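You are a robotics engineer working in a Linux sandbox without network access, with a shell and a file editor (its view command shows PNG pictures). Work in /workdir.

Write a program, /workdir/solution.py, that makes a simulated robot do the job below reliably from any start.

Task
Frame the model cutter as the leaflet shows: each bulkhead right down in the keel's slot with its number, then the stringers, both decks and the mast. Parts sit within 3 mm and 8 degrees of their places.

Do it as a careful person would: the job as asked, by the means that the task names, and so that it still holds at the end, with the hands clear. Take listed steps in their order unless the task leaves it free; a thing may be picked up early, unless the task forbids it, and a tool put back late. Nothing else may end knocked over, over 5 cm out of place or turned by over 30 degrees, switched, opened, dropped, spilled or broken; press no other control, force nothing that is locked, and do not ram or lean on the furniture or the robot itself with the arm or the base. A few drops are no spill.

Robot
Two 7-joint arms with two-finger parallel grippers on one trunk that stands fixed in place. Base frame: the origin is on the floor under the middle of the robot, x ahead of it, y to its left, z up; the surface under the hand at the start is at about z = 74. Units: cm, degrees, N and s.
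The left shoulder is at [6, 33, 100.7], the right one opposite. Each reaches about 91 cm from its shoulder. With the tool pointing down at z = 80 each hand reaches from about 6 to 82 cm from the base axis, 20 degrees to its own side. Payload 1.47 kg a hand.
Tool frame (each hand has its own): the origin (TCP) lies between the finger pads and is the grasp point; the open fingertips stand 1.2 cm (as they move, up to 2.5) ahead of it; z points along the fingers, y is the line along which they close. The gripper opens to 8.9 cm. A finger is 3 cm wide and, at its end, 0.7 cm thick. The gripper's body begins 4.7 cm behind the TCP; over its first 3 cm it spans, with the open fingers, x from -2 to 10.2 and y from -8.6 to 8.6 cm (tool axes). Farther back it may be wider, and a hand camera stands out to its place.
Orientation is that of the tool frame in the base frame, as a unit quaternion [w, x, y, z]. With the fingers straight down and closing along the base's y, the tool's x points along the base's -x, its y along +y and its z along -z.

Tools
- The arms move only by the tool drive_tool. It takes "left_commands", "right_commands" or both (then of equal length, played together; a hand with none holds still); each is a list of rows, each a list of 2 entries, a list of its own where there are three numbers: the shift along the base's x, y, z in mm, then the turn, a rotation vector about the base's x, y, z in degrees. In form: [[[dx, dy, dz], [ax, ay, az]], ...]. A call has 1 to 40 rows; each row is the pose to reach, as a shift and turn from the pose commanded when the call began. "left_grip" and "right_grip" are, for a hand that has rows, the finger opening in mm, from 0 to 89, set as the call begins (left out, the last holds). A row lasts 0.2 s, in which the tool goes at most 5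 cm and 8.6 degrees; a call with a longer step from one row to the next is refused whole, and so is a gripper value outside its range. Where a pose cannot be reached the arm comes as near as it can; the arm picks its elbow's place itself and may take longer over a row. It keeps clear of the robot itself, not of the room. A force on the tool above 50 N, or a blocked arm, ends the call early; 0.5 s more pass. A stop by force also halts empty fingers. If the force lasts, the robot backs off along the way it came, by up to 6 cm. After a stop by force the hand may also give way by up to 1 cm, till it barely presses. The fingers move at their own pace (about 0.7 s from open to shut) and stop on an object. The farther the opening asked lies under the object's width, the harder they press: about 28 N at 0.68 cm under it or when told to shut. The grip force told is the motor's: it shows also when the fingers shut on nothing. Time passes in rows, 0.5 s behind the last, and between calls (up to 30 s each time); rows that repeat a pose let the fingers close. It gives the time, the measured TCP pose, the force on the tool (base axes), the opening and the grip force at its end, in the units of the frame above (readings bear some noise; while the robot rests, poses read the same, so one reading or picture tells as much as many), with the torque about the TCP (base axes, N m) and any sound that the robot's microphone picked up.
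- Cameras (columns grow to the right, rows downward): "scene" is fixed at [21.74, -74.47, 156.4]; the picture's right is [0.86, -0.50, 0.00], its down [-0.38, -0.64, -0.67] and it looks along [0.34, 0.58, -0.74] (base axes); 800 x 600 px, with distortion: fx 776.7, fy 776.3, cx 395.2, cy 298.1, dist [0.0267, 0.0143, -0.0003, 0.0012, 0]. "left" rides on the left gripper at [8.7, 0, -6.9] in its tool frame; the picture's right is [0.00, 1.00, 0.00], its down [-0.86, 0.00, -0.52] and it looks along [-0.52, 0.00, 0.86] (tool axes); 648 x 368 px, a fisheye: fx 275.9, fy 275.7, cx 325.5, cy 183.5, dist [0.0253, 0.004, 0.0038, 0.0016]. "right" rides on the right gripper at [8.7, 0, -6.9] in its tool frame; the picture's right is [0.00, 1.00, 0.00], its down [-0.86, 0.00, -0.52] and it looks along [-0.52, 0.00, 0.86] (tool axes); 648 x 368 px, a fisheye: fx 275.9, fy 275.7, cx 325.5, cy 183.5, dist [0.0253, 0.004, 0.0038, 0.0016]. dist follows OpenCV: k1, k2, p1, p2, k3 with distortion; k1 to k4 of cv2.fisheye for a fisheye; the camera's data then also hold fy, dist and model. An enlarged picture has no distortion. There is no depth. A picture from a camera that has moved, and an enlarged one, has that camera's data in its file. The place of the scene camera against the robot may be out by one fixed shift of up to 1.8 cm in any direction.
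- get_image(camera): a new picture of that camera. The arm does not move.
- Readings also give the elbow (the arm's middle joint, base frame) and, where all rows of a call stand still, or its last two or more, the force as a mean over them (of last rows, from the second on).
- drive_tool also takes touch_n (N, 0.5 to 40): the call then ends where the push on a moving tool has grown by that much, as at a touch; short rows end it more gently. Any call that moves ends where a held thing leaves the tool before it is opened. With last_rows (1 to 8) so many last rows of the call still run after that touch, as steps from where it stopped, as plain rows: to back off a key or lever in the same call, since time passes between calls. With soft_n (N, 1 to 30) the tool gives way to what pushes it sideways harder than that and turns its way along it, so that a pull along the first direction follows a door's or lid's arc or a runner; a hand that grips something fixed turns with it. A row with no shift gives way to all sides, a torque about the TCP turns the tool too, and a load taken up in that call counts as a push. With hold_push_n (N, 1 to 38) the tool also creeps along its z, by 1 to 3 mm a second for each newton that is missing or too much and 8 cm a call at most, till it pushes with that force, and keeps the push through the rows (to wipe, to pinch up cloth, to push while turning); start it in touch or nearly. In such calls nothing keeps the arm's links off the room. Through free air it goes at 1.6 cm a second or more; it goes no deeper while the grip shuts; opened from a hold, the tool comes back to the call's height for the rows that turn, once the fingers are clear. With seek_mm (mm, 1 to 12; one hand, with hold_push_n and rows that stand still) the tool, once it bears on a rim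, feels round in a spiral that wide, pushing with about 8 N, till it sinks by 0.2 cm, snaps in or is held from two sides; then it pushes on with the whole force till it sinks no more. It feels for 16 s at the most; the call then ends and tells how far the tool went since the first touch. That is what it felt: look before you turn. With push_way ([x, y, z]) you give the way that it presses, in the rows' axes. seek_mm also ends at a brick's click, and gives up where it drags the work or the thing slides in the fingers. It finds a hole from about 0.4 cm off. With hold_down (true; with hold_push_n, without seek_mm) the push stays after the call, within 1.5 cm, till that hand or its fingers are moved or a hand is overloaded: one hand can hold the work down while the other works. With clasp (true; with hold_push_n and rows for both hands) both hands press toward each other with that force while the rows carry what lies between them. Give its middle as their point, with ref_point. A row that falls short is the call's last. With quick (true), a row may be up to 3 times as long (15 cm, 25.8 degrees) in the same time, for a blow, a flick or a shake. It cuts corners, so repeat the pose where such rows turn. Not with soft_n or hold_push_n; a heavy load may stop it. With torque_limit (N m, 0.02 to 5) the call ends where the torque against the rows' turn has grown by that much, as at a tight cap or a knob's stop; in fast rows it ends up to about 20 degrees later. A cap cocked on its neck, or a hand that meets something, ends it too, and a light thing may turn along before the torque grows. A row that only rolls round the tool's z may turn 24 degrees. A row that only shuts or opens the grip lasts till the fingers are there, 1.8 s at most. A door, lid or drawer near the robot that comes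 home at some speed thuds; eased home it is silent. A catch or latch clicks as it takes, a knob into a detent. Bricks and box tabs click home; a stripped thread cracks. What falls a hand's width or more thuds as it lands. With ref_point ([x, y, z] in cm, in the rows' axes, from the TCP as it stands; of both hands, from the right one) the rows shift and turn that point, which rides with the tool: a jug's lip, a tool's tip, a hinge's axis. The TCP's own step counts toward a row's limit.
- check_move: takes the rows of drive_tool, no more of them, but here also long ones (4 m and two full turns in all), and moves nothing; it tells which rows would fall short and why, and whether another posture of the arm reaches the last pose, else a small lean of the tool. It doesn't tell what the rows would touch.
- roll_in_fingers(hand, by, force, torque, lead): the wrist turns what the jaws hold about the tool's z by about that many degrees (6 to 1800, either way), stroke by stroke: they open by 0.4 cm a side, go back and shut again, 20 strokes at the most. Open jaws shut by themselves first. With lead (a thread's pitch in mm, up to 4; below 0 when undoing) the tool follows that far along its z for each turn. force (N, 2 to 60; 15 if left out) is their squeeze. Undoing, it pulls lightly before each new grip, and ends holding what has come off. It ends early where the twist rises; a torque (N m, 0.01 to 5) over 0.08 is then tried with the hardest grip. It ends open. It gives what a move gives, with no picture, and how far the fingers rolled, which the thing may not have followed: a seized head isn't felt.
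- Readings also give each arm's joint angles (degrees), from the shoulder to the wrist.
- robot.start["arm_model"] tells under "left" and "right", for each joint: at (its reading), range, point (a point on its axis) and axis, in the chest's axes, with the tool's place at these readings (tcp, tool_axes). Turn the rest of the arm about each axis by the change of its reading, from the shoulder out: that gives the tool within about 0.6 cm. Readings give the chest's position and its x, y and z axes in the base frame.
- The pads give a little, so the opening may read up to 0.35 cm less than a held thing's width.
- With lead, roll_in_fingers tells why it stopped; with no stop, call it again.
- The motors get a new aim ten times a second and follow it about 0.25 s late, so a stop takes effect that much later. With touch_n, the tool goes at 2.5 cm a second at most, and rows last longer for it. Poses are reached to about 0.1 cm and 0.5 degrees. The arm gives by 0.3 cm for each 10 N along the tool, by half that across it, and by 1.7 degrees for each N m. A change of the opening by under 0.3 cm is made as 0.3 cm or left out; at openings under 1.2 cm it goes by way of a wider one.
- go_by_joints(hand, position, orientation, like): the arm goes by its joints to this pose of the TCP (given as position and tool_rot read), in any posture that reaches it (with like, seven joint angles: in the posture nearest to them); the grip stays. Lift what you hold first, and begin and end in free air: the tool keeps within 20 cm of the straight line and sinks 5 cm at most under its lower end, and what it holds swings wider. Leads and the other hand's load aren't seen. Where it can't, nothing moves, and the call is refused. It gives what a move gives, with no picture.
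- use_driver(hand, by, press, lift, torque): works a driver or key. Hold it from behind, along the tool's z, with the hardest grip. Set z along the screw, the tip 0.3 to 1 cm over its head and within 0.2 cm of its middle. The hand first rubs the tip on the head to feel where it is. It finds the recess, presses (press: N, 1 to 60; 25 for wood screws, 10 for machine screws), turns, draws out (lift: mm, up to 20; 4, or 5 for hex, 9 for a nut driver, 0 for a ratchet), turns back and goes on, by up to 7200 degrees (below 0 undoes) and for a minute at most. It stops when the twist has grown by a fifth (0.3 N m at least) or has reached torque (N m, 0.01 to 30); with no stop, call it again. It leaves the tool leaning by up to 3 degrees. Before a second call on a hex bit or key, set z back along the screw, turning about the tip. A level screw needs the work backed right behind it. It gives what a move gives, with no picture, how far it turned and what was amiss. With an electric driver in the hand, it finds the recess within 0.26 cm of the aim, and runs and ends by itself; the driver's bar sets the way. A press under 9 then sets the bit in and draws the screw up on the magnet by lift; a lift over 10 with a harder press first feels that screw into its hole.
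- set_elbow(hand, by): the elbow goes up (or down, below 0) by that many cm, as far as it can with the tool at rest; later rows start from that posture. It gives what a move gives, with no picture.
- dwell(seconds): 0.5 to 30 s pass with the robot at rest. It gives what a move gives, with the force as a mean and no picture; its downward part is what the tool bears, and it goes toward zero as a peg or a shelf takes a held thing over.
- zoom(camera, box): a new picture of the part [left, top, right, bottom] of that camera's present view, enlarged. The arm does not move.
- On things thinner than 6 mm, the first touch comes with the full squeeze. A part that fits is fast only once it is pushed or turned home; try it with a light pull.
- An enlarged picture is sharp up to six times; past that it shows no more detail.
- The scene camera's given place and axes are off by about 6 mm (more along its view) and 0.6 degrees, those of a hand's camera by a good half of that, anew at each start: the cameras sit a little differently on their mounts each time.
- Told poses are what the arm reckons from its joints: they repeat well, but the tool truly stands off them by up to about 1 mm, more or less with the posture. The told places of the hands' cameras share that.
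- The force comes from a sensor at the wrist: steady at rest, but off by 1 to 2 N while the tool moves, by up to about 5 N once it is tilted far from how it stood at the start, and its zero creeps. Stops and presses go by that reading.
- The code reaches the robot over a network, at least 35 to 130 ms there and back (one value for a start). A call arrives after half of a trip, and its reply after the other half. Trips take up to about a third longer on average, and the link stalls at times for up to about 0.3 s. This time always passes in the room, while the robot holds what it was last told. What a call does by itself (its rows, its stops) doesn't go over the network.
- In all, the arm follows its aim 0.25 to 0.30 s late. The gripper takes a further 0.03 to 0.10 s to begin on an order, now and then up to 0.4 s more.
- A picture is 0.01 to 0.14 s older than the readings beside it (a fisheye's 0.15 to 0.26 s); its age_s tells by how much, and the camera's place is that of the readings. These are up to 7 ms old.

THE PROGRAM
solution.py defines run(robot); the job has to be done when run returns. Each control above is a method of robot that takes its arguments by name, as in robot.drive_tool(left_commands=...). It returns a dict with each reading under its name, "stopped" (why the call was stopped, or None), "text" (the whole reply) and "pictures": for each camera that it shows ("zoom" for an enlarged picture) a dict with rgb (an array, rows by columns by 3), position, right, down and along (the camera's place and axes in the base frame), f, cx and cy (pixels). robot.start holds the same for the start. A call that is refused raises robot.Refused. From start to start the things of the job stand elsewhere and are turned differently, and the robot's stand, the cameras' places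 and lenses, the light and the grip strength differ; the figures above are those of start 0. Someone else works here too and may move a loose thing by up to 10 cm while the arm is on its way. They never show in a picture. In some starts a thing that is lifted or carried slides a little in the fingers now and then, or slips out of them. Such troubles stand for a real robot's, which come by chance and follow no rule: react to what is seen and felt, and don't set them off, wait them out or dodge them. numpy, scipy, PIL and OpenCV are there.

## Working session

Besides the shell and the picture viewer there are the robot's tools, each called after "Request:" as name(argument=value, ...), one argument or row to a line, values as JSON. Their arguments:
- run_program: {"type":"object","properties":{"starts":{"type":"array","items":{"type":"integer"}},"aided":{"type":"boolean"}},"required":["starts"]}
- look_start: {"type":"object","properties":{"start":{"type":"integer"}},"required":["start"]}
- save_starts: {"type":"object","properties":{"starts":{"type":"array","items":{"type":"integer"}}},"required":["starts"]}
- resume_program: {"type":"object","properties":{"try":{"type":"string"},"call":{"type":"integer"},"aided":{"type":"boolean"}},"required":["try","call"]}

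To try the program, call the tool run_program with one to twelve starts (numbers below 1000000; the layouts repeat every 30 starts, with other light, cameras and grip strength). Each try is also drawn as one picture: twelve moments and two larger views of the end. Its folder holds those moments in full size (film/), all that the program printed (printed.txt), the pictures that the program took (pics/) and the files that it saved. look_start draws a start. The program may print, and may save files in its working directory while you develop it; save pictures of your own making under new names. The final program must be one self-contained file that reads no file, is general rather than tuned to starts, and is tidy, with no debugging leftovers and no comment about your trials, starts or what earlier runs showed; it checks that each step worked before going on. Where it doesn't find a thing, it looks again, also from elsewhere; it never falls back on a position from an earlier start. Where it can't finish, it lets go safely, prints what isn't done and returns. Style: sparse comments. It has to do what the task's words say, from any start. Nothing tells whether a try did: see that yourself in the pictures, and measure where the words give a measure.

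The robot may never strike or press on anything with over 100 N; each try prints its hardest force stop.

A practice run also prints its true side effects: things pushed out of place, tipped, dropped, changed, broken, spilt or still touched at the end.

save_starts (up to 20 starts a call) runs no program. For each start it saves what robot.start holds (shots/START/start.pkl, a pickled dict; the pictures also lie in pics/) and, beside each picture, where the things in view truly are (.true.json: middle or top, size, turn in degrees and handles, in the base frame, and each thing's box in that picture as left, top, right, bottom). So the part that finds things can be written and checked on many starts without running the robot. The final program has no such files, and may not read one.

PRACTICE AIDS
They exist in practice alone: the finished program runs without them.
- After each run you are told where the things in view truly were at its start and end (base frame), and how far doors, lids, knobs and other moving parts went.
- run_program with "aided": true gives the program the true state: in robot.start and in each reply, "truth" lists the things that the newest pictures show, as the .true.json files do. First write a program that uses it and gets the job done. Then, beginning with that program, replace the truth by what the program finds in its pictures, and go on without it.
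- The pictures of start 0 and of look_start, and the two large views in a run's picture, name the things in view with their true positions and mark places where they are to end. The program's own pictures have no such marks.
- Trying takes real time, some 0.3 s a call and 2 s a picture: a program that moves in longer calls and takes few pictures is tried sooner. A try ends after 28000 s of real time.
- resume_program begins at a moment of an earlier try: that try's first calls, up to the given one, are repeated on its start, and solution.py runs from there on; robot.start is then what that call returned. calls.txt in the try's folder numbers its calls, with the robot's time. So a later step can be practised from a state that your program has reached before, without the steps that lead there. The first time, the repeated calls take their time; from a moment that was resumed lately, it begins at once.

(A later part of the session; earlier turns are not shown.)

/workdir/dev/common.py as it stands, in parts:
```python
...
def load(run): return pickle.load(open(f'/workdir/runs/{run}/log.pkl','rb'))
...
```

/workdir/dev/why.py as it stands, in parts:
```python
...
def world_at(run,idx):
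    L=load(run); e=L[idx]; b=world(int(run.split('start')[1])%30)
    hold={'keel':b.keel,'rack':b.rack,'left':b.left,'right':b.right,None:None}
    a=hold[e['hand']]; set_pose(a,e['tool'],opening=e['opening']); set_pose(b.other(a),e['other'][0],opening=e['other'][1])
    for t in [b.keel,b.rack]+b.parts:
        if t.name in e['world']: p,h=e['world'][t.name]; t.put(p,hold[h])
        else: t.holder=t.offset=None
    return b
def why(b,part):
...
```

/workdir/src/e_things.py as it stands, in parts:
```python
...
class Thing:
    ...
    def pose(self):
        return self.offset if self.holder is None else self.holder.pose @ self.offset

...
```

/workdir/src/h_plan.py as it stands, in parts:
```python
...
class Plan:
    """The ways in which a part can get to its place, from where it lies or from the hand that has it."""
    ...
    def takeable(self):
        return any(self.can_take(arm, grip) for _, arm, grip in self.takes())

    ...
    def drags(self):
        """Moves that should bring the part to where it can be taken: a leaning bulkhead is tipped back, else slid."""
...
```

```bash
cd /workdir; cat src/e_things.py; cat src/d_arm.py
```

```text
# ---------------------------------------------------------------- things and how they can be held

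class Thing:
    """`offset` is its pose on its holder (an arm, the rack or the keel), or in the base frame if it has none."""

    def __init__(self, name, shape):
        self.name, self.shape = name, shape
        self.cloud, self.corners = shape.surface(), shape.corners()
        self.middle = (self.corners.min(0) + self.corners.max(0)) / 2
        self.holder = self.offset = self.last_seen = None

    @property
    def pose(self):
        return self.offset if self.holder is None else self.holder.pose @ self.offset

    @property
    def centre(self):
        return apply(self.pose, self.middle)

    def put(self, pose, holder=None):
        self.holder, self.offset = holder, pose if holder is None else inverse(holder.pose) @ pose

    def lose(self):
        if self.offset is not None:
            self.last_seen, self.holder, self.offset = self.centre, None, None


class Part(Thing):
    """`seats` are its poses on the keel. On the way in it can catch up to `mouth` above; under `slack` it drops home."""

    def __init__(self, name, shape, grips, seats, symmetries, hues, mouth, slack=0.0, axis=None):
        super().__init__(name, shape)
        self.grips = [grip for grip in grips if grip.suits(self.cloud)]
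        self.seats, self.symmetries, self.mouth, self.slack, self.axis = seats, symmetries, mouth, slack, axis
        self.hues, self.painted = hues, np.zeros(len(self.cloud), bool)
        self.haunts, self.gripped = [], None
        self.in_doubt, self.measured, self.attempts, self.blocked = False, False, 0, 0

    def fits(self, place, pose):
        """Whether the part, at this pose, is as good as in that place."""
        angle = gap(place, pose)[1] if len(self.symmetries) <= 4 else angle_between(place[:3, 2], pose[:3, 2])
        return np.linalg.norm(apply(place, self.middle) - apply(pose, self.middle)) < 0.2 and angle < 4


class Grip:
    """A pose of the tool in the part's frame, the fingers' width, how poor a hold that is and how far it may be off."""

    def __init__(self, tool, width, cost=0.0, play=0.14):
        self.tool, self.width, self.cost, self.play = tool, width, cost, play

    def suits(self, points):
        """Whether both pads, and nothing else of the hand, meet a part with these points."""
        x, y, z = apply(inverse(self.tool), points).T
        between = y[(np.abs(x) < 1.4) & (np.abs(z - tip_length(self.width) + 1.65) < 1.45)]
        return (min(between.max(initial=0), -between.min(initial=0)) > self.width / 2 - 0.12
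                and clearance(hand_boxes(self.width + 0.3), self.tool, points) > 0.05)


def grips_at(tips, approach, closing, width, leans=(0,), cost=0.0):
    """Grips whose fingers come along `approach`, or lean from it, and end at this point of the part."""
    frame = frame_of(tips, [np.cross(closing, approach), closing, approach])
    return [Grip(frame @ shift(z=-1.5 * abs(np.sin(np.radians(lean)))) @ turn(Z, flip) @ turn(Y, lean)
                 @ shift(z=-tip_length(width)), width, cost + abs(lean) / 30) for flip in (0, 180) for lean in leans]


def face_grips(shape, middle, step, depths):
    """Grips by the faces of the shape's first prism, from all round its rim."""
    frame, outline, low, high = shape.solids[0]
    hull, grips = cv2.convexHull(np.float32(outline)), []
    for angle, aside in itertools.product(range(0, 360, step), (0, 2.6, -2.6)):
        across, inward, normal = (frame @ turn(Z, angle))[:3, :3].T
        line = middle + aside * across + spread(7, 0.05)[:, None] * inward
        line = line[[cv2.pointPolygonTest(hull, point, False) >= 0 for point in apply(inverse(frame), line)[:, :2]]]
        for depth in depths:
            if 0.05 * len(line) > depth + 0.3:
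                grips += grips_at(line[0] + depth * inward, inward, normal, high - low,
                                  cost=0.7 * (3.3 - depth) + 0.6 * abs(aside))
    return grips


def edge_grips(shape, middle):
    """Grips across the shape's first prism, wherever the fingers meet its rim squarely and opposite each other."""
    frame, _, low, high = shape.solids[0]
    points, grips = shape.surface(0.12), []
    points = points[np.abs((points - middle) @ frame[:3, 2]) < (high - low) / 2] - middle
    for angle, aside in itertools.product(range(0, 180, 15), spread(3.3, 1.1)):
        across, closing, normal = (frame @ turn(Z, angle))[:3, :3].T
        x, y = points @ across - aside, points @ closing
        pads, wider = np.abs(x) < 1.45, np.abs(x) < 1.95
        near, far = y[pads].min(initial=9), y[pads].max(initial=-9)
        if not 3 < far - near < 8:
            continue
        slant = 2 * max(near - y[wider].min(), y[wider].max() - far)
        skew = np.abs(x[pads & (y < near + 0.03), None] - x[pads & (y > far - 0.03)]).min() / (far - near)
        if slant < 0.27 and skew < 0.14:
            centre = middle + aside * across + (near + far) / 2 * closing
            cost = 1.5 + 0.3 * abs(aside) + 5 * slant + 10 * skew + 0.5 * (angle % 90 > 0)
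            for side in (normal, -normal):
                grips += grips_at(centre + side, side, closing, far - near, (0, 20, -20, 40, -40), cost)
                grips += grips_at(centre + ((high - low) / 2 - 0.03) * side, side, closing, far - near, cost=cost + 1)
    return grips


PALE, RED, MIXED = (-1, 0.18), (0.14, 1), (-1, 1)
LEANS = (0, 12, -12, 24, -24, 40, -40)
UPRIGHT = [np.eye(4), turn(Z, 180)]


def bulkhead(number):
    shape, middle = bulkhead_shape(number), vec(0, 0, -2.7)
    grips = face_grips(shape, middle, 15, (3.3, 2.6, 1.9, 1.2)) + edge_grips(shape, middle)
    seat = flat(slot_of(number), 0, DECK_LEVEL, 90)
    return Part(f"bulkhead {number}", shape, grips, [seat], UPRIGHT, PALE, BULKHEADS[number][1] - 2.2, 1.45)


def stringer(name):
    grips = []
    for x, side in itertools.product((2, -2, 6, -6), (1, -1)):
        grips += grips_at((x, 0, 0.7 + 0.55 * side), side * Z, Y, 0.8, LEANS, abs(x) / 3)
        grips += grips_at((x, 0.3 * side, 0.7), side * Y, Z, 1.4, LEANS, abs(x) / 3)
    seats = [shift(0, y, DECK_LEVEL - 0.7) for y in (2.8, -2.8)]
    symmetries = UPRIGHT + [about(0.7 * Z, turn(axis, 180)) for axis in (X, Y)]
    return Part(name, stringer_shape(), grips, seats, symmetries, RED, 0.7, axis=X)


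def deck(name, half_outline, house, middle):
    shape = deck_shape(half_outline, house)
    grips = grips_at((house, 0, 0.45), -Z, Y, 2.8, LEANS) + grips_at((house, 0, 0.45), -Z, X, 3.7, LEANS, 0.5)
    grips += edge_grips(shape, 0.15 * Z) + face_grips(shape, 0.15 * Z, 30, (2.0, 1.2))
    return Part(name, shape, grips, [shift(middle, 0, DECK_LEVEL)], [np.eye(4)], MIXED, 0.6)


def mast():
    symmetries, grips = [turn(Z, yaw) for yaw in range(0, 360, 45)], []
    for outward, closing, _ in [symmetry[:3, :3].T for symmetry in symmetries]:
        grips += grips_at((0, 0, 9.3), -Z, closing, 0.8, (0, 12, 24, 40))
        for height, depth in itertools.product((7.5, 10, 4.5), (0.33, 1.2)):
            grips += grips_at(height * Z - depth * outward, -outward, closing, 0.8, (0, 25, -25, 45, -45),
                              2 - depth + abs(height - 7.5) / 4)
    part = Part("mast", mast_shape(), grips, [shift(-2, 0, 7.0)], symmetries, PALE, 1.6, axis=Z)
    part.painted = part.cloud[:, 2] > 12.6
    return part


def together(things, edges=False):
    shape = Shape()
    for thing in things:
        shape.add(thing.shape, thing.pose, edges)
    return shape


def level(pose, z=TABLE):
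    return flat(pose[0, 3], pose[1, 3], z, heading(pose[:3, 0]))


def around(point, distance):
    return point + distance * np.r_[np.eye(3), -np.eye(3)]


def clearance(boxes, pose, points):
    """How far the nearest of the points is from boxes that are given in the frame `pose`."""
    local = pose[:3, :3].T @ points.T - (pose[:3, 3] @ pose[:3, :3])[:, None]
    low, high = boxes.transpose(1, 2, 0)[..., None]
    local = local[:, None, np.all((local > low.min(1) - 3) & (local < high.max(1) + 3), 0)]
    return np.maximum(low - local, local - high).max(0).min(initial=3)


def separation(boxes, pose, other_boxes, other_pose):
    """How far apart two sets of boxes are, at the least."""
    ours, theirs = pose[:3, :3].T, other_pose[:3, :3].T
    axes = np.r_[ours, theirs, np.cross(ours[:, None], theirs).reshape(9, 3)]
    axes = unit(axes[np.linalg.norm(axes, axis=1) > 1e-3])
    apart = np.abs((apply(pose, boxes.mean(1))[:, None] - apply(other_pose, other_boxes.mean(1))) @ axes.T)
    spans = (np.ptp(boxes, axis=1) @ np.abs(ours @ axes.T))[:, None] + np.ptp(other_boxes, axis=1) @ np.abs(theirs @ axes.T)
    return (apart - spans / 2).max(2).min()


def box_corners(boxes):
    return np.stack([boxes[:, ends, range(3)] for ends in itertools.product((0, 1), repeat=3)]).reshape(-1, 3)


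# ---------------------------------------------------------------- the arms

class Trouble(Exception):
    """A step has not worked."""


class NoWay(Trouble):
    """A move cannot be made from here."""


class Deferred(Trouble):
    """There is no use in trying this part again at once."""


class Chain:
    """An arm's joints. The third stays at zero, which keeps the elbow up."""

    def __init__(self, model, chest):
        self.rest = np.array(model["at"])
        self.limits = np.array(model["range"])
        self.points = apply(chest, model["point"])
        self.axes = unit(np.array(model["axis"]) @ chest[:3, :3].T)
        self.tool = chest @ frame_of(model["tcp"], model["tool_axes"])

    def forward(self, angles):
        pose, points, axes = np.eye(4), [], []
        for point, axis, change in zip(self.points, self.axes, angles - self.rest):
            points.append(apply(pose, point))
            axes.append(pose[:3, :3] @ axis)
            step = turn(axis, change)
            step[:3, 3] = point - step[:3, :3] @ point
            pose = pose @ step
        return pose @ self.tool, np.array(points), np.array(axes)

    def posture(self, goal):
        """Joint angles for this pose of the tool, or None where the arm would be near a limit or its wrist low."""
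        shoulder = self.points[0]
        wrist = goal[:3, 3] - 24.7 * goal[:3, 2] - shoulder
        if np.linalg.norm(wrist) > 73:
            return None
        angles = vec(-np.sign(shoulder[1]) * heading(wrist), 10, 0, 100, 0, 70, 0)
        free = [0, 1, 3, 4, 5, 6]
        for step in range(40):
            pose, points, axes = self.forward(angles)
            error = np.r_[goal[:3, 3] - pose[:3, 3], 20 * np.radians(rotvec(goal @ inverse(pose)))]
            if step == 0:
                angles[6] += np.degrees(error[3:] @ axes[6] / 20)
                continue
            if np.abs(error).max() < 0.02:
                angles[6] = wrap(angles[6])
                room = np.minimum(angles - self.limits[:, 0], self.limits[:, 1] - angles)
                return angles if room.min() > 8 and angles[3] > 32 and points[5, 2] > TABLE + 13.5 else None
            slope = np.hstack([np.cross(axes, pose[:3, 3] - points), 20 * axes]).T[:, free]
            change = np.degrees(np.linalg.solve(slope.T @ slope + 0.5 * np.eye(6), slope.T @ error))
            angles[free] += change * min(1, 20 / np.abs(change).max())
        return None


def downward(yaw, lean=0.0):
    """Fingers down; a lean above zero swings them away from the camera's side."""
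    return turn(Z, yaw) @ turn(Y, 180 - lean)


def tip_length(opening):
    """How far the fingers end ahead of the TCP; they swing on links."""
    return np.sqrt(5.5 ** 2 - (opening / 2 - 0.9) ** 2) - 3.0


def hand_boxes(opening):
    """The hand as boxes in the tool frame, rows of lower and upper corners; the last eight are the fingers."""
    tip, inner = tip_length(opening), opening / 2
    boxes = [((-4.5, -6, -30), (4.5, 6, -7.7)), ((-6.2, -2.2, -13), (11.7, 2.2, -7.7)), ((6, -2, -7.7), (11.7, 2, -5.8)),
             ((-2, -5.7, -7.7), (3.6, 5.7, -4.7)), ((-1.6, -inner - 4.4, -9), (1.6, inner + 4.4, -4.7))]
    for width, back, front in ((0.72, tip - 0.7, tip), (1.3, tip - 3.2, tip - 0.6), (3.0, tip - 5, tip - 3.2),
                               (4.4, -4.7, tip - 5)):
        boxes += [((-1.55, inner, back), (1.55, inner + width, front)),
                  ((-1.55, -inner - width, back), (1.55, -inner, front))]
    return np.array(boxes)


def blocks(boxes):
    shape = Shape()
    for low, high in boxes:
        shape.block(rectangle(low[0], high[0], low[1], high[1]), low[2], high[2])
    return shape


class Arm:
    def __init__(self, robot, side, readings):
        self.robot, self.side, self.readings = robot, side, readings
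        chest = frame_of(readings["chest position"], readings["chest axes"])
        self.chain = Chain(readings["arm_model"][side], chest)
        self.shoulder, self.mount = self.chain.points[0], np.eye(4)
        self.aim = self.pose
        self.lens = readings["pictures"][side]
        self.eye = inverse(self.pose) @ camera_frame(self.lens)

    @property
    def pose(self):
        w, x, y, z = self.readings[self.side + "_tool_rot"]
        return frame_of(self.readings[self.side + "_position"], Rotation.from_quat([x, y, z, w]).as_matrix().T)

    @property
    def angles(self):
        return np.array(self.readings[self.side + "_joint angles"])

    @property
    def opening(self):
        return self.readings[self.side + "_gripper_width"]

    @property
    def force(self):
        return np.array(self.readings[self.side + "_ft_force"])

    @property
    def holding(self):
        return self.opening > 0.15

    def reaches(self, *poses):
        return all(self.chain.posture(pose) is not None for pose in poses)

    def call(self, control, **arguments):
        try:
            reply = getattr(self.robot, control)(**arguments)
        except self.robot.Refused as refusal:
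            raise NoWay(f"the robot refused a move: {refusal}") from refusal
        self.readings.update(reply)
        return reply

    def drive(self, rows, goal, opening=None, **options):
        """Plays rows of six numbers and tells why they stopped, if they did."""
        options[self.side + "_commands"] = [[(10 * row[:3]).tolist(), row[3:].tolist()] for row in rows]
        if opening is not None:
            options[self.side + "_grip"] = float(np.clip(10 * opening, 0, 89))
        stopped = self.call("drive_tool", **options)["stopped"]
        distance, angle = gap(self.pose, goal)
        self.aim = self.pose if stopped or distance > 0.3 or angle > 1.5 else goal
        return stopped

    def move(self, goal, pace=2.5, settle=2, **options):
        """Goes straight to the pose, by `pace` cm a row."""
        while True:
            start = self.aim
            change = np.r_[goal[:3, 3] - start[:3, 3], rotvec(goal @ inverse(start))]
            count = int(np.ceil(max(np.linalg.norm(change[:3]) / pace, np.linalg.norm(change[3:]) / 7, 1)))
            rows = [change * k / count for k in range(1, count + 1)]
            if count + settle <= 40:
                return self.drive(rows + [change] * settle, goal, **options)
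            stopped = self.drive(rows[:30], shift(*rows[29][:3]) @ turned(start, turn(rows[29][3:])), **options)
            if stopped:
                return stopped

    def grip(self, opening):
        return self.drive([np.zeros(6)] * 2, self.aim, opening)

    def swing(self, goal, angles):
        """Goes to the pose by the joints, through free air; a wide arc is taken in two legs."""
        postures = np.linspace(self.angles, angles, 9)
        path = np.array([self.chain.forward(posture)[0][:3, 3] for posture in postures])
        bulge = np.linalg.norm(path - np.linspace(path[0], path[-1], 9), axis=1).max()
        if bulge > 16 or path[:, 2].min() < path[[0, -1], 2].min() - 3.5:
            return self.swing(self.chain.forward(postures[4])[0], postures[4]) or self.swing(goal, angles)
        x, y, z, w = Rotation.from_matrix(goal[:3, :3]).as_quat().tolist()
        stopped = self.call("go_by_joints", hand=self.side, position=goal[:3, 3].tolist(), orientation=[w, x, y, z],
                            like=angles.tolist())["stopped"]
        self.aim = self.pose if stopped or gap(self.pose, goal)[0] > 0.3 else goal
        return stopped

    def facing(self, point, distance, attitude):
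        """The pose of the tool, turned as `attitude`, that has the point in the middle of the picture."""
        return shift(*(point - attitude[:3, :3] @ apply(self.eye, distance * Z))) @ turned(np.eye(4), attitude)

    def look(self, points=None):
        """A picture, enlarged to these points if there are any."""
        if points is None:
            picture = self.call("get_image", camera=self.side)["pictures"][self.side]
        else:
            uv = pixels(self.lens, apply(inverse(self.pose @ self.eye @ self.mount), points))
            rows, columns = self.lens["rgb"].shape[:2]
            half = np.clip(np.ptp(uv, axis=0).max() / 2 + 12, 60, 150)
            middle = np.clip((uv.min(0) + uv.max(0)) / 2, half, (columns - half, rows - half))
            box = np.r_[middle - half, middle + half].astype(int).tolist()
            picture = self.call("zoom", camera=self.side, box=box)["pictures"]["zoom"]
        fingers = blocks(hand_boxes(self.opening)[-8:] + ((-0.1, -0.06, 0), (0.1, 0.06, 0.1)))
        told = camera_frame(picture)
        told[:3, 3] += self.pose[:3, 3] - (told @ inverse(self.eye))[:3, 3]
        return View(picture, told, self.mount, Shape().add(fingers, self.pose))
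```

```bash
cd /workdir; cat dev/why.py dev/rec.py dev/mkres.py dev/sv.py dev/sm.py; ls runs/027_start37; grep -n "bulkhead 8" runs/027_start37/notes.txt | cut -c1-200 | head -40
```

```text
exec(open('/workdir/dev/mock.py').read())
def world_at(run,idx):
    L=load(run); e=L[idx]; b=world(int(run.split('start')[1])%30)
    hold={'keel':b.keel,'rack':b.rack,'left':b.left,'right':b.right,None:None}
    a=hold[e['hand']]; set_pose(a,e['tool'],opening=e['opening']); set_pose(b.other(a),e['other'][0],opening=e['other'][1])
    for t in [b.keel,b.rack]+b.parts:
        if t.name in e['world']: p,h=e['world'][t.name]; t.put(p,hold[h])
        else: t.holder=t.offset=None
    return b
def why(b,part):
    plan=Plan(b,part); from collections import Counter; C=Counter(); best=[]
    for g in part.grips:
        pose=part.pose@g.tool
        if tilt(pose)>62: C['tilt']+=1; continue
        bx=closing_boxes(g.width,GAPE); p=pose@shift(z=-.25)
        c=clearance(bx,p,plan.points); z=apply(p,box_corners(bx))[:,2].min()-TABLE
        best.append((min(c,z),g.cost,g.width,tilt(pose),c,z))
        if z<.1: C['table']+=1
        elif c<.1: C['clear']+=1
        elif not plan.free(hand_boxes(8.9),pose@shift(z=-HOVER),.5,3): C['hover']+=1
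        elif not any(plan.can_take(a,g) for a in b.arms): C['reach']+=1
        else: C['ok']+=1
    print(part.name,dict(C)); print(np.array(sorted(best,reverse=True)[:5]))
if __name__=='__main__' and len(sys.argv)==1:
  for idx,n,p in ((48,2,[44.98,-13.57,76.53,-66.8,-73.65,73.54]),(55,3,[61.83,-12.68,81.3,-0.48,126.87,-127.27]),(62,4,[49.41,-14.63,76.75,-72.94,-12.57,43.13])):
    b=world_at('017_start6',idx); part=b.bulkheads[n-1]; part.put(twist(np.array(p))); print(part.pose[:3]); why(b,part)


import pickle as _pk, time as _time, sys as _sys, traceback as _tb
LOG=[]; WORLD=[]
_look=Arm.look
def _rec(self,points=None,tag=None):
    v=_look(self,points)
    f=_sys._getframe(1)
    while f.f_code.co_name.startswith('<'): f=f.f_back
    b=WORLD[0]; o=b.other(self)
    LOG.append(dict(tag=tag or f.f_code.co_name,hand=self.side,pic=v.picture,told=v.told,mount=self.mount.copy(),tool=self.pose,opening=self.opening,time=self.readings['time'],truth=self.readings.get('truth'),
        world={t.name:(t.pose,getattr(t.holder,'name',getattr(t.holder,'side',None))) for t in b.known()},other=(o.pose,o.opening),points=points))
    return v
Arm.look=_rec
def save(): _pk.dump(LOG,open('log.pkl','wb'))
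np.set_printoptions(precision=2,suppress=True,linewidth=200,legacy='1.25')
def show(T): return np.r_[T[:3,3],rotvec(T)]
def _fmt(x):
    if isinstance(x,tuple): return '('+' '.join(map(_fmt,x))+')'
    if isinstance(x,np.ndarray): return '['+' '.join(f'{v:.2f}'.rstrip('0').rstrip('.') for v in x.ravel())+']'
    return f'{x:.2f}' if isinstance(x,float) else str(x)
def note(*a):
    open('notes.txt','a').write(f'[{len(LOG)-1} {WORLD[0].right.readings["time"]:.0f}] '+' '.join(map(_fmt,a))[:260]+'\n')
def with_drops(b,drops,seed):
    """drops: {part name: [modes]}; a mode is lift, way or hover."""
    rng=np.random.default_rng(seed); travel=b.travel; grasp=b.grasp
    def let_go(arm,part,mode):
        note('DROP',part.name,mode,part.centre); arm.grip(arm.opening+1.5); arm.grip(0); raise Trouble('dropped for the test')
    def _grasp(arm,part,grip):
        ok=grasp(arm,part,grip)
        if ok and drops.get(part.name,[0])[:1]==['lift'] and b.other(arm).opening>8:
            drops[part.name].pop(0); arm.move(shift(rng.uniform(-.5,.5),rng.uniform(-.5,.5),0)@shift(z=rng.uniform(5,9))@arm.aim) if not arm.move(shift(z=3)@arm.aim) else 0; let_go(arm,part,'lift')
        return ok
    def _travel(arm,goal):
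        for part in b.on(arm):
            if drops.get(part.name):
                mode=drops[part.name].pop(0)
                if mode=='way':
                    s=rng.uniform(.05,.95); a=arm.aim; g=turned(a,turn(s*rotvec(goal@inverse(a)))); g[:3,3]=a[:3,3]+s*(goal-a)[:3,3]
                    g=shift(z=CRUISE-apply(g,box_corners(b.outline(arm)))[:,2].min())@g
                    if arm.reaches(g): goal=g
                travel(arm,goal); let_go(arm,part,mode)
        return travel(arm,goal)
    b.travel=_travel; b.grasp=_grasp
def dev_run(robot,job):
    b=Builder(robot); WORLD.append(b); t0=_time.process_time()
    try: job(b)
    except Trouble as t: print('GAVE UP',t)
    except Exception: print(_tb.format_exc()[-700:])
    except Budget: print("OVER BUDGET")
    finally: save(); print(len(LOG),'pics',round(_time.process_time()-t0),'s cpu')
class Budget(BaseException): pass
BUDGET=[260]
_rec0=Arm.look
def _rec1(self,points=None):
    if len(LOG)>BUDGET[0]: raise Budget
    f=_sys._getframe(1)
    while f.f_code.co_name.startswith('<'): f=f.f_back
    return _rec0(self,points,f.f_code.co_name)
Arm.look=_rec1
# usage: mkres.py run:idx:"job expr" ...   builds solution.py for resume_program and prints the calls
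import sys,pickle,base64,zlib,glob,numpy as np
S={}
for a in sys.argv[1:]:
    run,idx,job=a.split(':',2); L=pickle.load(open(f'/workdir/runs/{run}/log.pkl','rb')); e=L[int(idx)]
    st=pickle.load(open(f'/workdir/runs/{run}/start.pkl','rb')) if glob.glob(f'/workdir/runs/{run}/start.pkl') else None
    if st is None:
        n=int(run.split('start')[1]); st=pickle.load(open(f'/workdir/shots/{n}/start.pkl','rb'))
    st={k:v for k,v in st.items() if k not in('text','truth')}
    st['pictures']={k:{**p,'rgb':np.zeros_like(p['rgb'])} for k,p in st['pictures'].items() if k!='scene'}
    mounts={x['hand']:x['mount'] for x in L[:int(idx)+1]}
    first=next(x for x in L if len(x['world'])==16)
    S[round(e['time'],1)]=(st,mounts,first['world'],e['world'],job)
    calls=[l.split() for l in open(f'/workdir/runs/{run}/calls.txt')]
    print(run,min(calls,key=lambda c:(abs(float(c[1])-e['time']),c[3] not in('zoom','get_image'))),e['time'])
src=''.join(open(f).read() for f in sorted(glob.glob('/workdir/src/*.py')))+open('/workdir/dev/rec.py').read()
src+=f'''
import base64,zlib
STATES=_pk.loads(zlib.decompress(base64.b64decode({base64.b64encode(zlib.compress(pickle.dumps(S,4)))!r})))
def run(robot):
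    st,mounts,first,world,job=STATES[min(STATES,key=lambda t:abs(t-robot.start['time']))]
    class R:
        start=st
        def __getattr__(s,k): return getattr(robot,k)
    def go(b):
        b.right.readings.update(robot.start); hold=dict(keel=b.keel,rack=b.rack,left=b.left,right=b.right)
        for a in b.arms: a.aim=a.pose; a.mount[:]=mounts[a.side]
        for W in (first,world):
            for t in [b.keel,b.rack]+b.parts:
                if t.name in W: t.put(W[t.name][0],hold.get(W[t.name][1]))
                else: t.lose()
            b.widen_ground()
            if W is first: b.corner=b.ground.min((0,1))-(2.5,1.5)
        exec(job)
    dev_run(R(),go)
'''
open('/workdir/solution.py','w').write(src)
exec(open('/workdir/dev/common.py').read())
L=load(sys.argv[1]); cols=int(sys.argv[2]); ims=[]
shapes={f'bulkhead {n}':bulkhead_shape(n) for n in BULKHEADS}
shapes.update({'first stringer':stringer_shape(),'second stringer':stringer_shape(),'mast':mast_shape(),'keel':keel_shape(),'rack':rack_shape(),
 'fore deck':deck_shape([(-3.7, 0.8), (-1.1, 2.5), (3.7, 3.8)], 1.75),'aft deck':deck_shape([(-3.5, 4.4), (1.3, 3.4), (3.5, 2.6)], -1.55)})
for i in sys.argv[3:]:
    raw=i.endswith('r'); e=L[int(i.rstrip('rk'))]
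    im=(255*(e['pic']['rgb']/255)**.7).astype(np.uint8)
    if not raw and 'part' in e: im=draw(view_of(e),shapes[e['name']],e['part'],s=1,im=im)
    if i.endswith('k'): im=draw(view_of(e),shapes['keel'],e['keel'],s=1,im=im)
    cv2.putText(im,i+' '+e['tag'],(5,20),0,.6,(0,255,255),2); ims.append(im)
grid(ims,cols)
import sys,re,glob
for d in sorted(glob.glob(f'/workdir/runs/{sys.argv[1]}_start{sys.argv[2] if len(sys.argv)>2 else "*"}')):
    print('==',d[14:]); low={}
    for l in open(d+'/notes.txt'):
        l=l.rstrip(); w=l.split('] ',1)[1].split()
        if w[0] in('spot','calibrate'): continue
        m=re.search(r' (\d\.\d\d) \[([^\]]*)\]$',l)
        if w[0] in('locate','rack','held','keel','SEATED') and m:
            v=list(map(float,m[2].split())); s=float(m[1]); k=w[0]
            if s>.62 and max(map(abs,v[:3]))<(.2 if k in('held','SEATED') else .35): low[k]=min(low.get(k,1),s); continue
        if w[0]=='rack' and not m: continue
        if w[0]=='PICK' and l.endswith(' 0.00') and float(l.split('[')[-2].split()[-2])<2.1: continue
        if w[0]=='grasp' and w[1]=='None' and abs(float(w[2])-float(w[3]))<.1: continue
        if w[0]=='push':
            v=re.findall(r'\[([^\]]*)\]',l); drop=float(w[3])
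            if v[1]=='0 0' and abs(float(v[2].split()[2])-drop)<.15: continue
        if w[0]=='press' and abs(float(w[3])) <.25: continue
        print(l[:170])
    print(low)
calls.txt
film
film.png
log.pkl
notes.txt
pics
printed.txt
solution.py
123:[54 495] PICK bulkhead 8 right 0.00 0.50 [0 0 -0.89 0 -180 0] 0.00
124:[55 503] locate bulkhead 8 0.98 [-0 -0.05 0 0.12 -0.03 0.04]
131:[58 533]   identify bulkhead 8 3 0 False
132:[58 533]   identify bulkhead 8 39 0.86 [46.41 -30.18 76.05 12.57 -92.24 -105.3]
135:[61 568]   identify bulkhead 8 2 0.88 [46.41 -30.17 76.05 12.49 -92.24 -105.27]
136:[61 568] TROUBLE the bulkhead 8 has to wait for the other bulkheads
158:[71 674]   identify bulkhead 8 2 0.86 [46.4 -30.16 76.06 12.49 -92.23 -105.33]
159:[71 674] TROUBLE no hand can take the bulkhead 8
162:[74 711]   identify bulkhead 8 2 0.90 [46.4 -30.17 76.06 12.51 -92.22 -105.32]
163:[74 711] TROUBLE no hand can take the bulkhead 8
166:[77 749]   identify bulkhead 8 2 0.89 [46.4 -30.15 76.06 12.45 -92.3 -105.21]
167:[77 749] TROUBLE no hand can take the bulkhead 8
178:[83 804]   identify bulkhead 8 2 0.89 [46.4 -30.15 76.06 12.46 -92.23 -105.3]
179:[83 804] TROUBLE no hand can take the bulkhead 8
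182:[86 845]   identify bulkhead 8 2 0.89 [46.41 -30.17 76.06 12.49 -92.21 -105.34]
183:[86 845] TROUBLE no hand can take the bulkhead 8
186:[89 883]   identify bulkhead 8 2 0.88 [46.41 -30.16 76.05 12.54 -92.3 -105.3]
187:[89 883] TROUBLE no hand can take the bulkhead 8
```

```bash
cd /workdir; python dev/sv.py 027_start37 3 69 70 71 69r 70r 71r; sed -n 120,165p runs/027_start37/notes.txt | cut -c1-200
```

```text
[53 483]   push [0 0] 1.25 [0.03 -0.03 1.26 -0.03 0.22 0.12] [0.2 0.2 -0.1] False
[53 492]   press [0.01 0.01 -0.03 0.1 0.33 -0.04]
[54 495] SEATED bulkhead 7 0.89 [0 -0.01 0 -0.03 -0.01 0.11]
[54 495] PICK bulkhead 8 right 0.00 0.50 [0 0 -0.89 0 -180 0] 0.00
[55 503] locate bulkhead 8 0.98 [-0 -0.05 0 0.12 -0.03 0.04]
[55 503]   rack 0.94 [-0.01 -0.05 0.03 0.05 -0.05 0.07]
[55 511] grasp False 0.50 0.49 [-0.01 -0.02 -0.08 -0.2 0.05 0.05] [0.1 0.5 -0.1]
[55 518] short stopped (right hand): the held thing left the tool; the commanded pose is now the measured one [-4.69 -0.35 -7.34 0.09 -0.71 -18.8] [-1.8 0.4 1.4 114.9 -0.1 65.4 -18.6]
[55 518] TROUBLE the right arm did not get to its goal
[58 533]   stand keel 0.97 2552 [0.01 0.02 0.01 -0 0.02 0.01]
[58 533]   stand rack 0.88 1950 [0.03 -0.07 -0.01 0.03 -0 0.04]
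[58 533]   identify bulkhead 8 3 0 False
[58 533]   identify bulkhead 8 39 0.86 [46.41 -30.18 76.05 12.57 -92.24 -105.3]
[61 568]   stand keel 0.98 2018 [-0.01 -0 -0.01 0.01 -0.03 0.02]
[61 568]   stand rack 0.89 2755 [0.01 -0.01 -0.01 -0.02 -0.03 0.02]
[61 568]   identify bulkhead 8 2 0.88 [46.41 -30.17 76.05 12.49 -92.24 -105.27]
[61 568] TROUBLE the bulkhead 8 has to wait for the other bulkheads
[61 568] PICK bulkhead 9 right 0.49 0.50 [0 0 -0.19 180 -0 -0] 0.03
[62 581] locate bulkhead 9 0.82 [-0.04 0 0 0 0.02 -0.08]
[62 581]   rack 0.90 [-0.03 -0 0.05 -0.05 0.04 0.01]
[62 590] grasp False 0.50 0.49 [0.02 0.03 -0.11 0.01 0.01 0.06] [0.2 0.5 0.1]
[63 600] held bulkhead 9 0.99 [0.01 -0 0.01 0.01 -0.15 -0.01]
[63 600]   keel 0.98 [0.02 -0.01 -0 0.01 0.03 -0.05]
[64 604] held bulkhead 9 0.96 [0.02 -0 0.01 0.01 -0.09 -0.01]
[64 604]   keel 0.97 [0.01 -0.02 0 -0.01 -0.01 0.01]
[64 611]   push [0 0] 0.75 [-0 0.01 0.76 -0.14 0.1 0.18] [0.2 0.4 -0.6] False
[64 620]   press [0.03 0.01 -0.04 -0.15 -0.01 -0.17]
[65 623] SEATED bulkhead 9 0.98 [0.02 0.02 0.01 -0 0.01 0.02]
[66 629] SEATED bulkhead 1 0.95 [-0 -0 0 -0.04 -0.02 0.05]
[66 629] SEATED bulkhead 2 0.91 [0 -0.01 0 -0.04 0.03 -0.04]
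[66 629] SEATED bulkhead 3 0.92 [0 -0 0.01 -0.06 0.06 0.02]
[67 633] SEATED bulkhead 4 0.85 [0.01 -0.01 0.01 0.04 -0.07 -0.2]
[67 633] SEATED bulkhead 5 0.90 [0.01 0.02 0.01 0.04 -0.05 -0.05]
[67 633] SEATED bulkhead 6 0.91 [-0 0 0 0.04 -0.01 0.17]
[68 639] SEATED bulkhead 7 0.86 [-0 -0.01 0.01 -0 -0.08 0.11]
[68 639] SEATED bulkhead 9 0.92 [0.01 0.01 0.01 0.04 -0.04 0.01]
[71 674]   stand keel 0.97 1887 [-0.04 0.01 0.02 0.03 -0.02 0.03]
[71 674]   stand rack 0.95 2402 [-0.03 -0.01 0.02 0.03 0.03 0.02]
[71 674]   identify bulkhead 8 2 0.86 [46.4 -30.16 76.06 12.49 -92.23 -105.33]
[71 674] TROUBLE no hand can take the bulkhead 8
[74 711]   stand keel 0.98 1887 [0 0.01 -0.01 -0.04 0.02 0.02]
[74 711]   stand rack 0.96 2420 [0.01 -0 -0.02 -0.04 -0.02 -0.01]
[74 711]   identify bulkhead 8 2 0.90 [46.4 -30.17 76.06 12.51 -92.22 -105.32]
[74 711] TROUBLE no hand can take the bulkhead 8
[77 749]   stand keel 0.97 1886 [-0.01 -0.01 0.01 0.01 0 -0.02]
[77 749]   stand rack 0.95 2471 [-0.01 0 0.01 0.02 0.01 0.01]
```

View /workdir/dev/m.png

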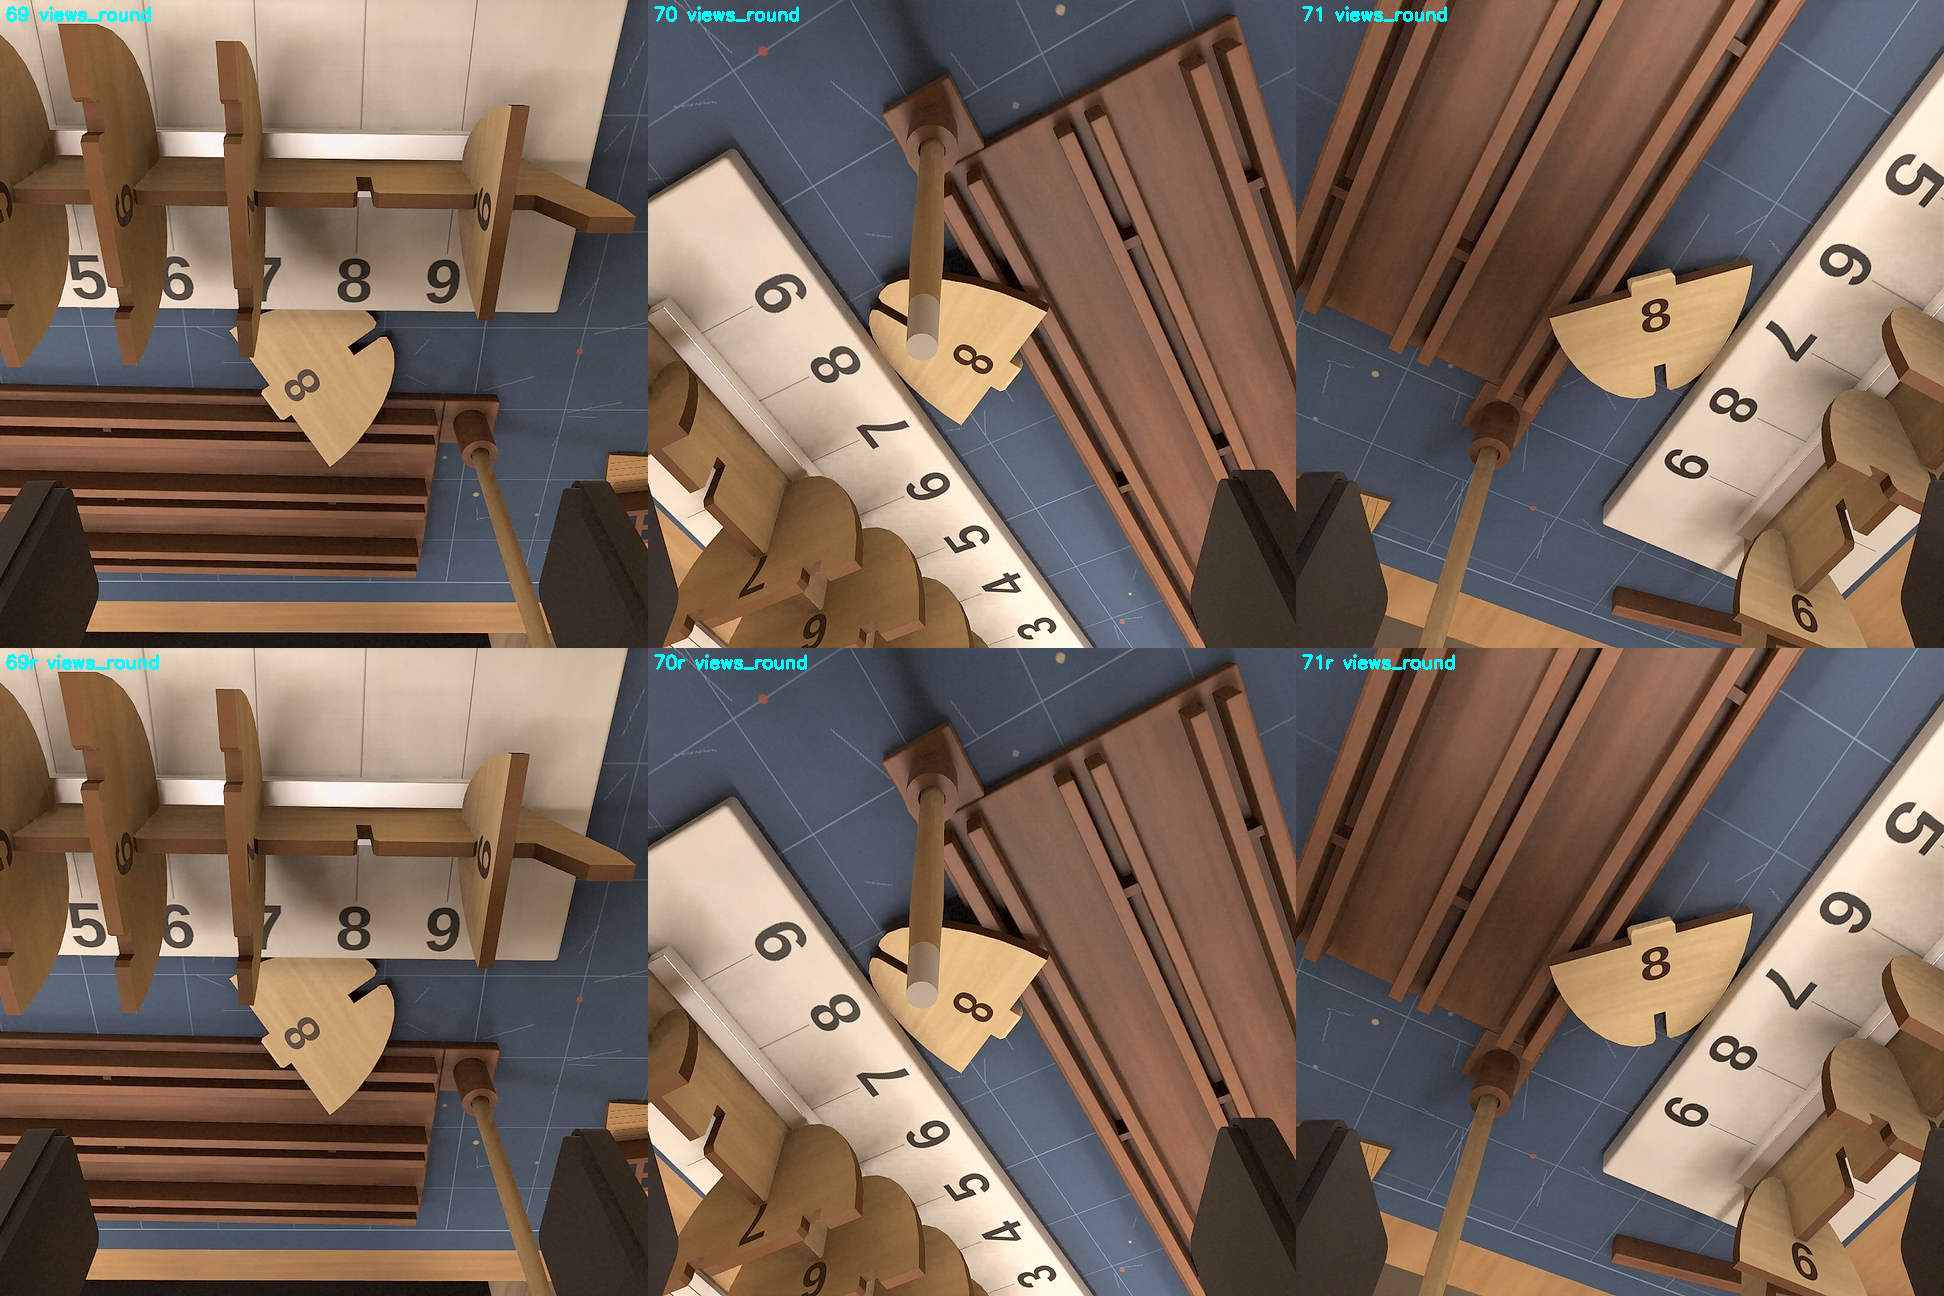

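Request:
save_starts(
  starts=[37],
)

```text
shots/37: start.pkl, pics/000_scene.true.json, pics/000_right.true.json, pics/000_left.true.json
```

```bash
cd /workdir; cat dev/mock.py | head -60; cat > dev/w37.py <<'E'
import sys; sys.argv.append('x')
exec(open('/workdir/dev/why.py').read())
b=world_at('027_start37',74); part=b.bulkheads[7]
L=load('027_start37'); first=next(x for x in L if len(x['world'])==16)
print(part.pose[:3]); print(b.ground is None, b.corner)
why(b,part)
pl=Plan(b,part)
print('without mast',Plan(b,part,without=b.mast).takeable())
print('drags',list(itertools.islice(pl.drags(),12)))
E
python dev/w37.py
```

```text
exec(open('/workdir/dev/common.py').read())
LOG=[{},{}]
VERB=False
def note(*a):
    if VERB: print(*a)
WORDS='one two three four five six seven eight nine'.split()
class Fake:
    class Refused(Exception): pass
    def __init__(s,start): s.start=pickle.load(open(f'/workdir/shots/{start}/start.pkl','rb'))
def set_pose(arm,goal,angles=None,opening=None):
    x,y,z,w=Rotation.from_matrix(goal[:3,:3]).as_quat()
    arm.readings[arm.side+'_position']=goal[:3,3].copy(); arm.readings[arm.side+'_tool_rot']=[w,x,y,z]; arm.aim=goal
    a=angles if angles is not None else arm.chain.posture(goal)
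    if a is not None: arm.readings[arm.side+'_joint angles']=a
    if opening is not None: arm.readings[arm.side+'_gripper_width']=opening
def _move(s,goal,opening=None,**k): set_pose(s,goal,opening=opening)
Arm.move=_move
Arm.swing=lambda s,goal,angles: set_pose(s,goal,angles)
def _grip(s,o): s.readings[s.side+'_gripper_width']=o
Arm.grip=_grip
def world(start):
    b=Builder(Fake(start)); T=truth(start); by=lambda n:[t for t in T if n in t['name']]
    def place(thing,t,holder=None,yaw=0):
        R=turn(Z,t['yaw']+yaw); p=shift(*t['centre'])@R@shift(*-thing.middle); p[2,3]=t['foot_top_z'][0]-thing.corners[:,2].min(); thing.put(p,holder)
    place(b.keel,by('cutter keel')[0])
    at={n:shift(x,y,0.8+BULKHEADS[n][1]) for x,col in zip((-11.8,0,11.8),((6,3,7),(1,9,2),(8,4,5))) for y,n in zip((-4.8,0,4.8),col)}
    if by('bulkhead rack'): place(b.rack,by('bulkhead rack')[0])
    else:
        n=[n for n in at if by('number '+WORDS[n-1])][0]; place(b.bulkheads[n-1],by('number '+WORDS[n-1])[0]); b.rack.put(b.bulkheads[n-1].pose@inverse(at[n]))
    for n,p in enumerate(b.bulkheads,1): p.put(b.rack.pose@at[n],b.rack)
    b.mast.put(b.rack.pose@SOCKET,b.rack)
    for p,t in zip(b.stringers,by('stringer')): place(p,t)
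    for p,n,dy in zip(b.decks,('fore deck','aft deck'),(26,-28)):
        if by(n): place(p,by(n)[0])
        else: p.put(flat(b.rack.pose[0,3],b.rack.pose[1,3]+dy,TABLE,start*50))
    def grasp(arm,part,grip):
        set_pose(arm,part.pose@grip.tool,opening=grip.width); part.holder,part.offset=arm,inverse(grip.tool); part.gripped=part.offset; part.measured=False; b.trail.append(f'{arm.side[0]}{grip.cost:.1f}/{tilt(arm.pose):.0f}'); return True
    def measure(arm,part):
        helper=b.other(arm); ok=b.viewpoint(helper,part.centre,28,sorted(heading(arm.pose[:3,1])+np.arange(0,360,30),key=lambda y:abs(wrap(y-heading(part.centre-helper.shoulder))))[:5],22)
        b.trail.append('m' if ok else 'NOVIEW'); part.in_doubt=False; part.measured=True
    b.ground=cv2.convexHull(np.float32(b.obstacles()[:,:2])); b.corner=b.ground.min((0,1))-(2.5,1.5); b.trail=[]; b.grasp=grasp; b.measure=measure
    b.locate=b.steady=b.sight=b.seated=lambda *a:True
    return b
Arm.look=lambda s,p=None: None
def carry(b,part,n=8):
    b.trail=[]; t=time.time()
    try:
        for _ in range(n):
            b.advance(part)
            if part.holder is b.keel: break
    except Trouble as e: b.trail.append('FAIL '+str(e))
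    return ','.join(b.trail)+(f' {time.time()-t:.0f}s' if time.time()-t>5 else '')
[[ -0.758   0.373  -0.535  46.398]
 [ -0.579  -0.009   0.815 -30.159]
 [  0.299   0.928   0.223  76.061]]
False [ 29.158 -57.628]
bulkhead 8 {'tilt': 670, 'table': 76, 'clear': 24}
[[-0.077  3.385  6.622  7.946 -0.077  0.674]
 [-0.15   3.018  6.622  7.946 -0.15   1.055]
 [-0.15   3.018  6.622  7.946 -0.15   1.055]
 [-0.178  3.352  6.622 21.894 -0.178  0.763]
 [-0.379  2.168  6.4   13.057 -0.379  0.298]]
without mast False
drags []
```

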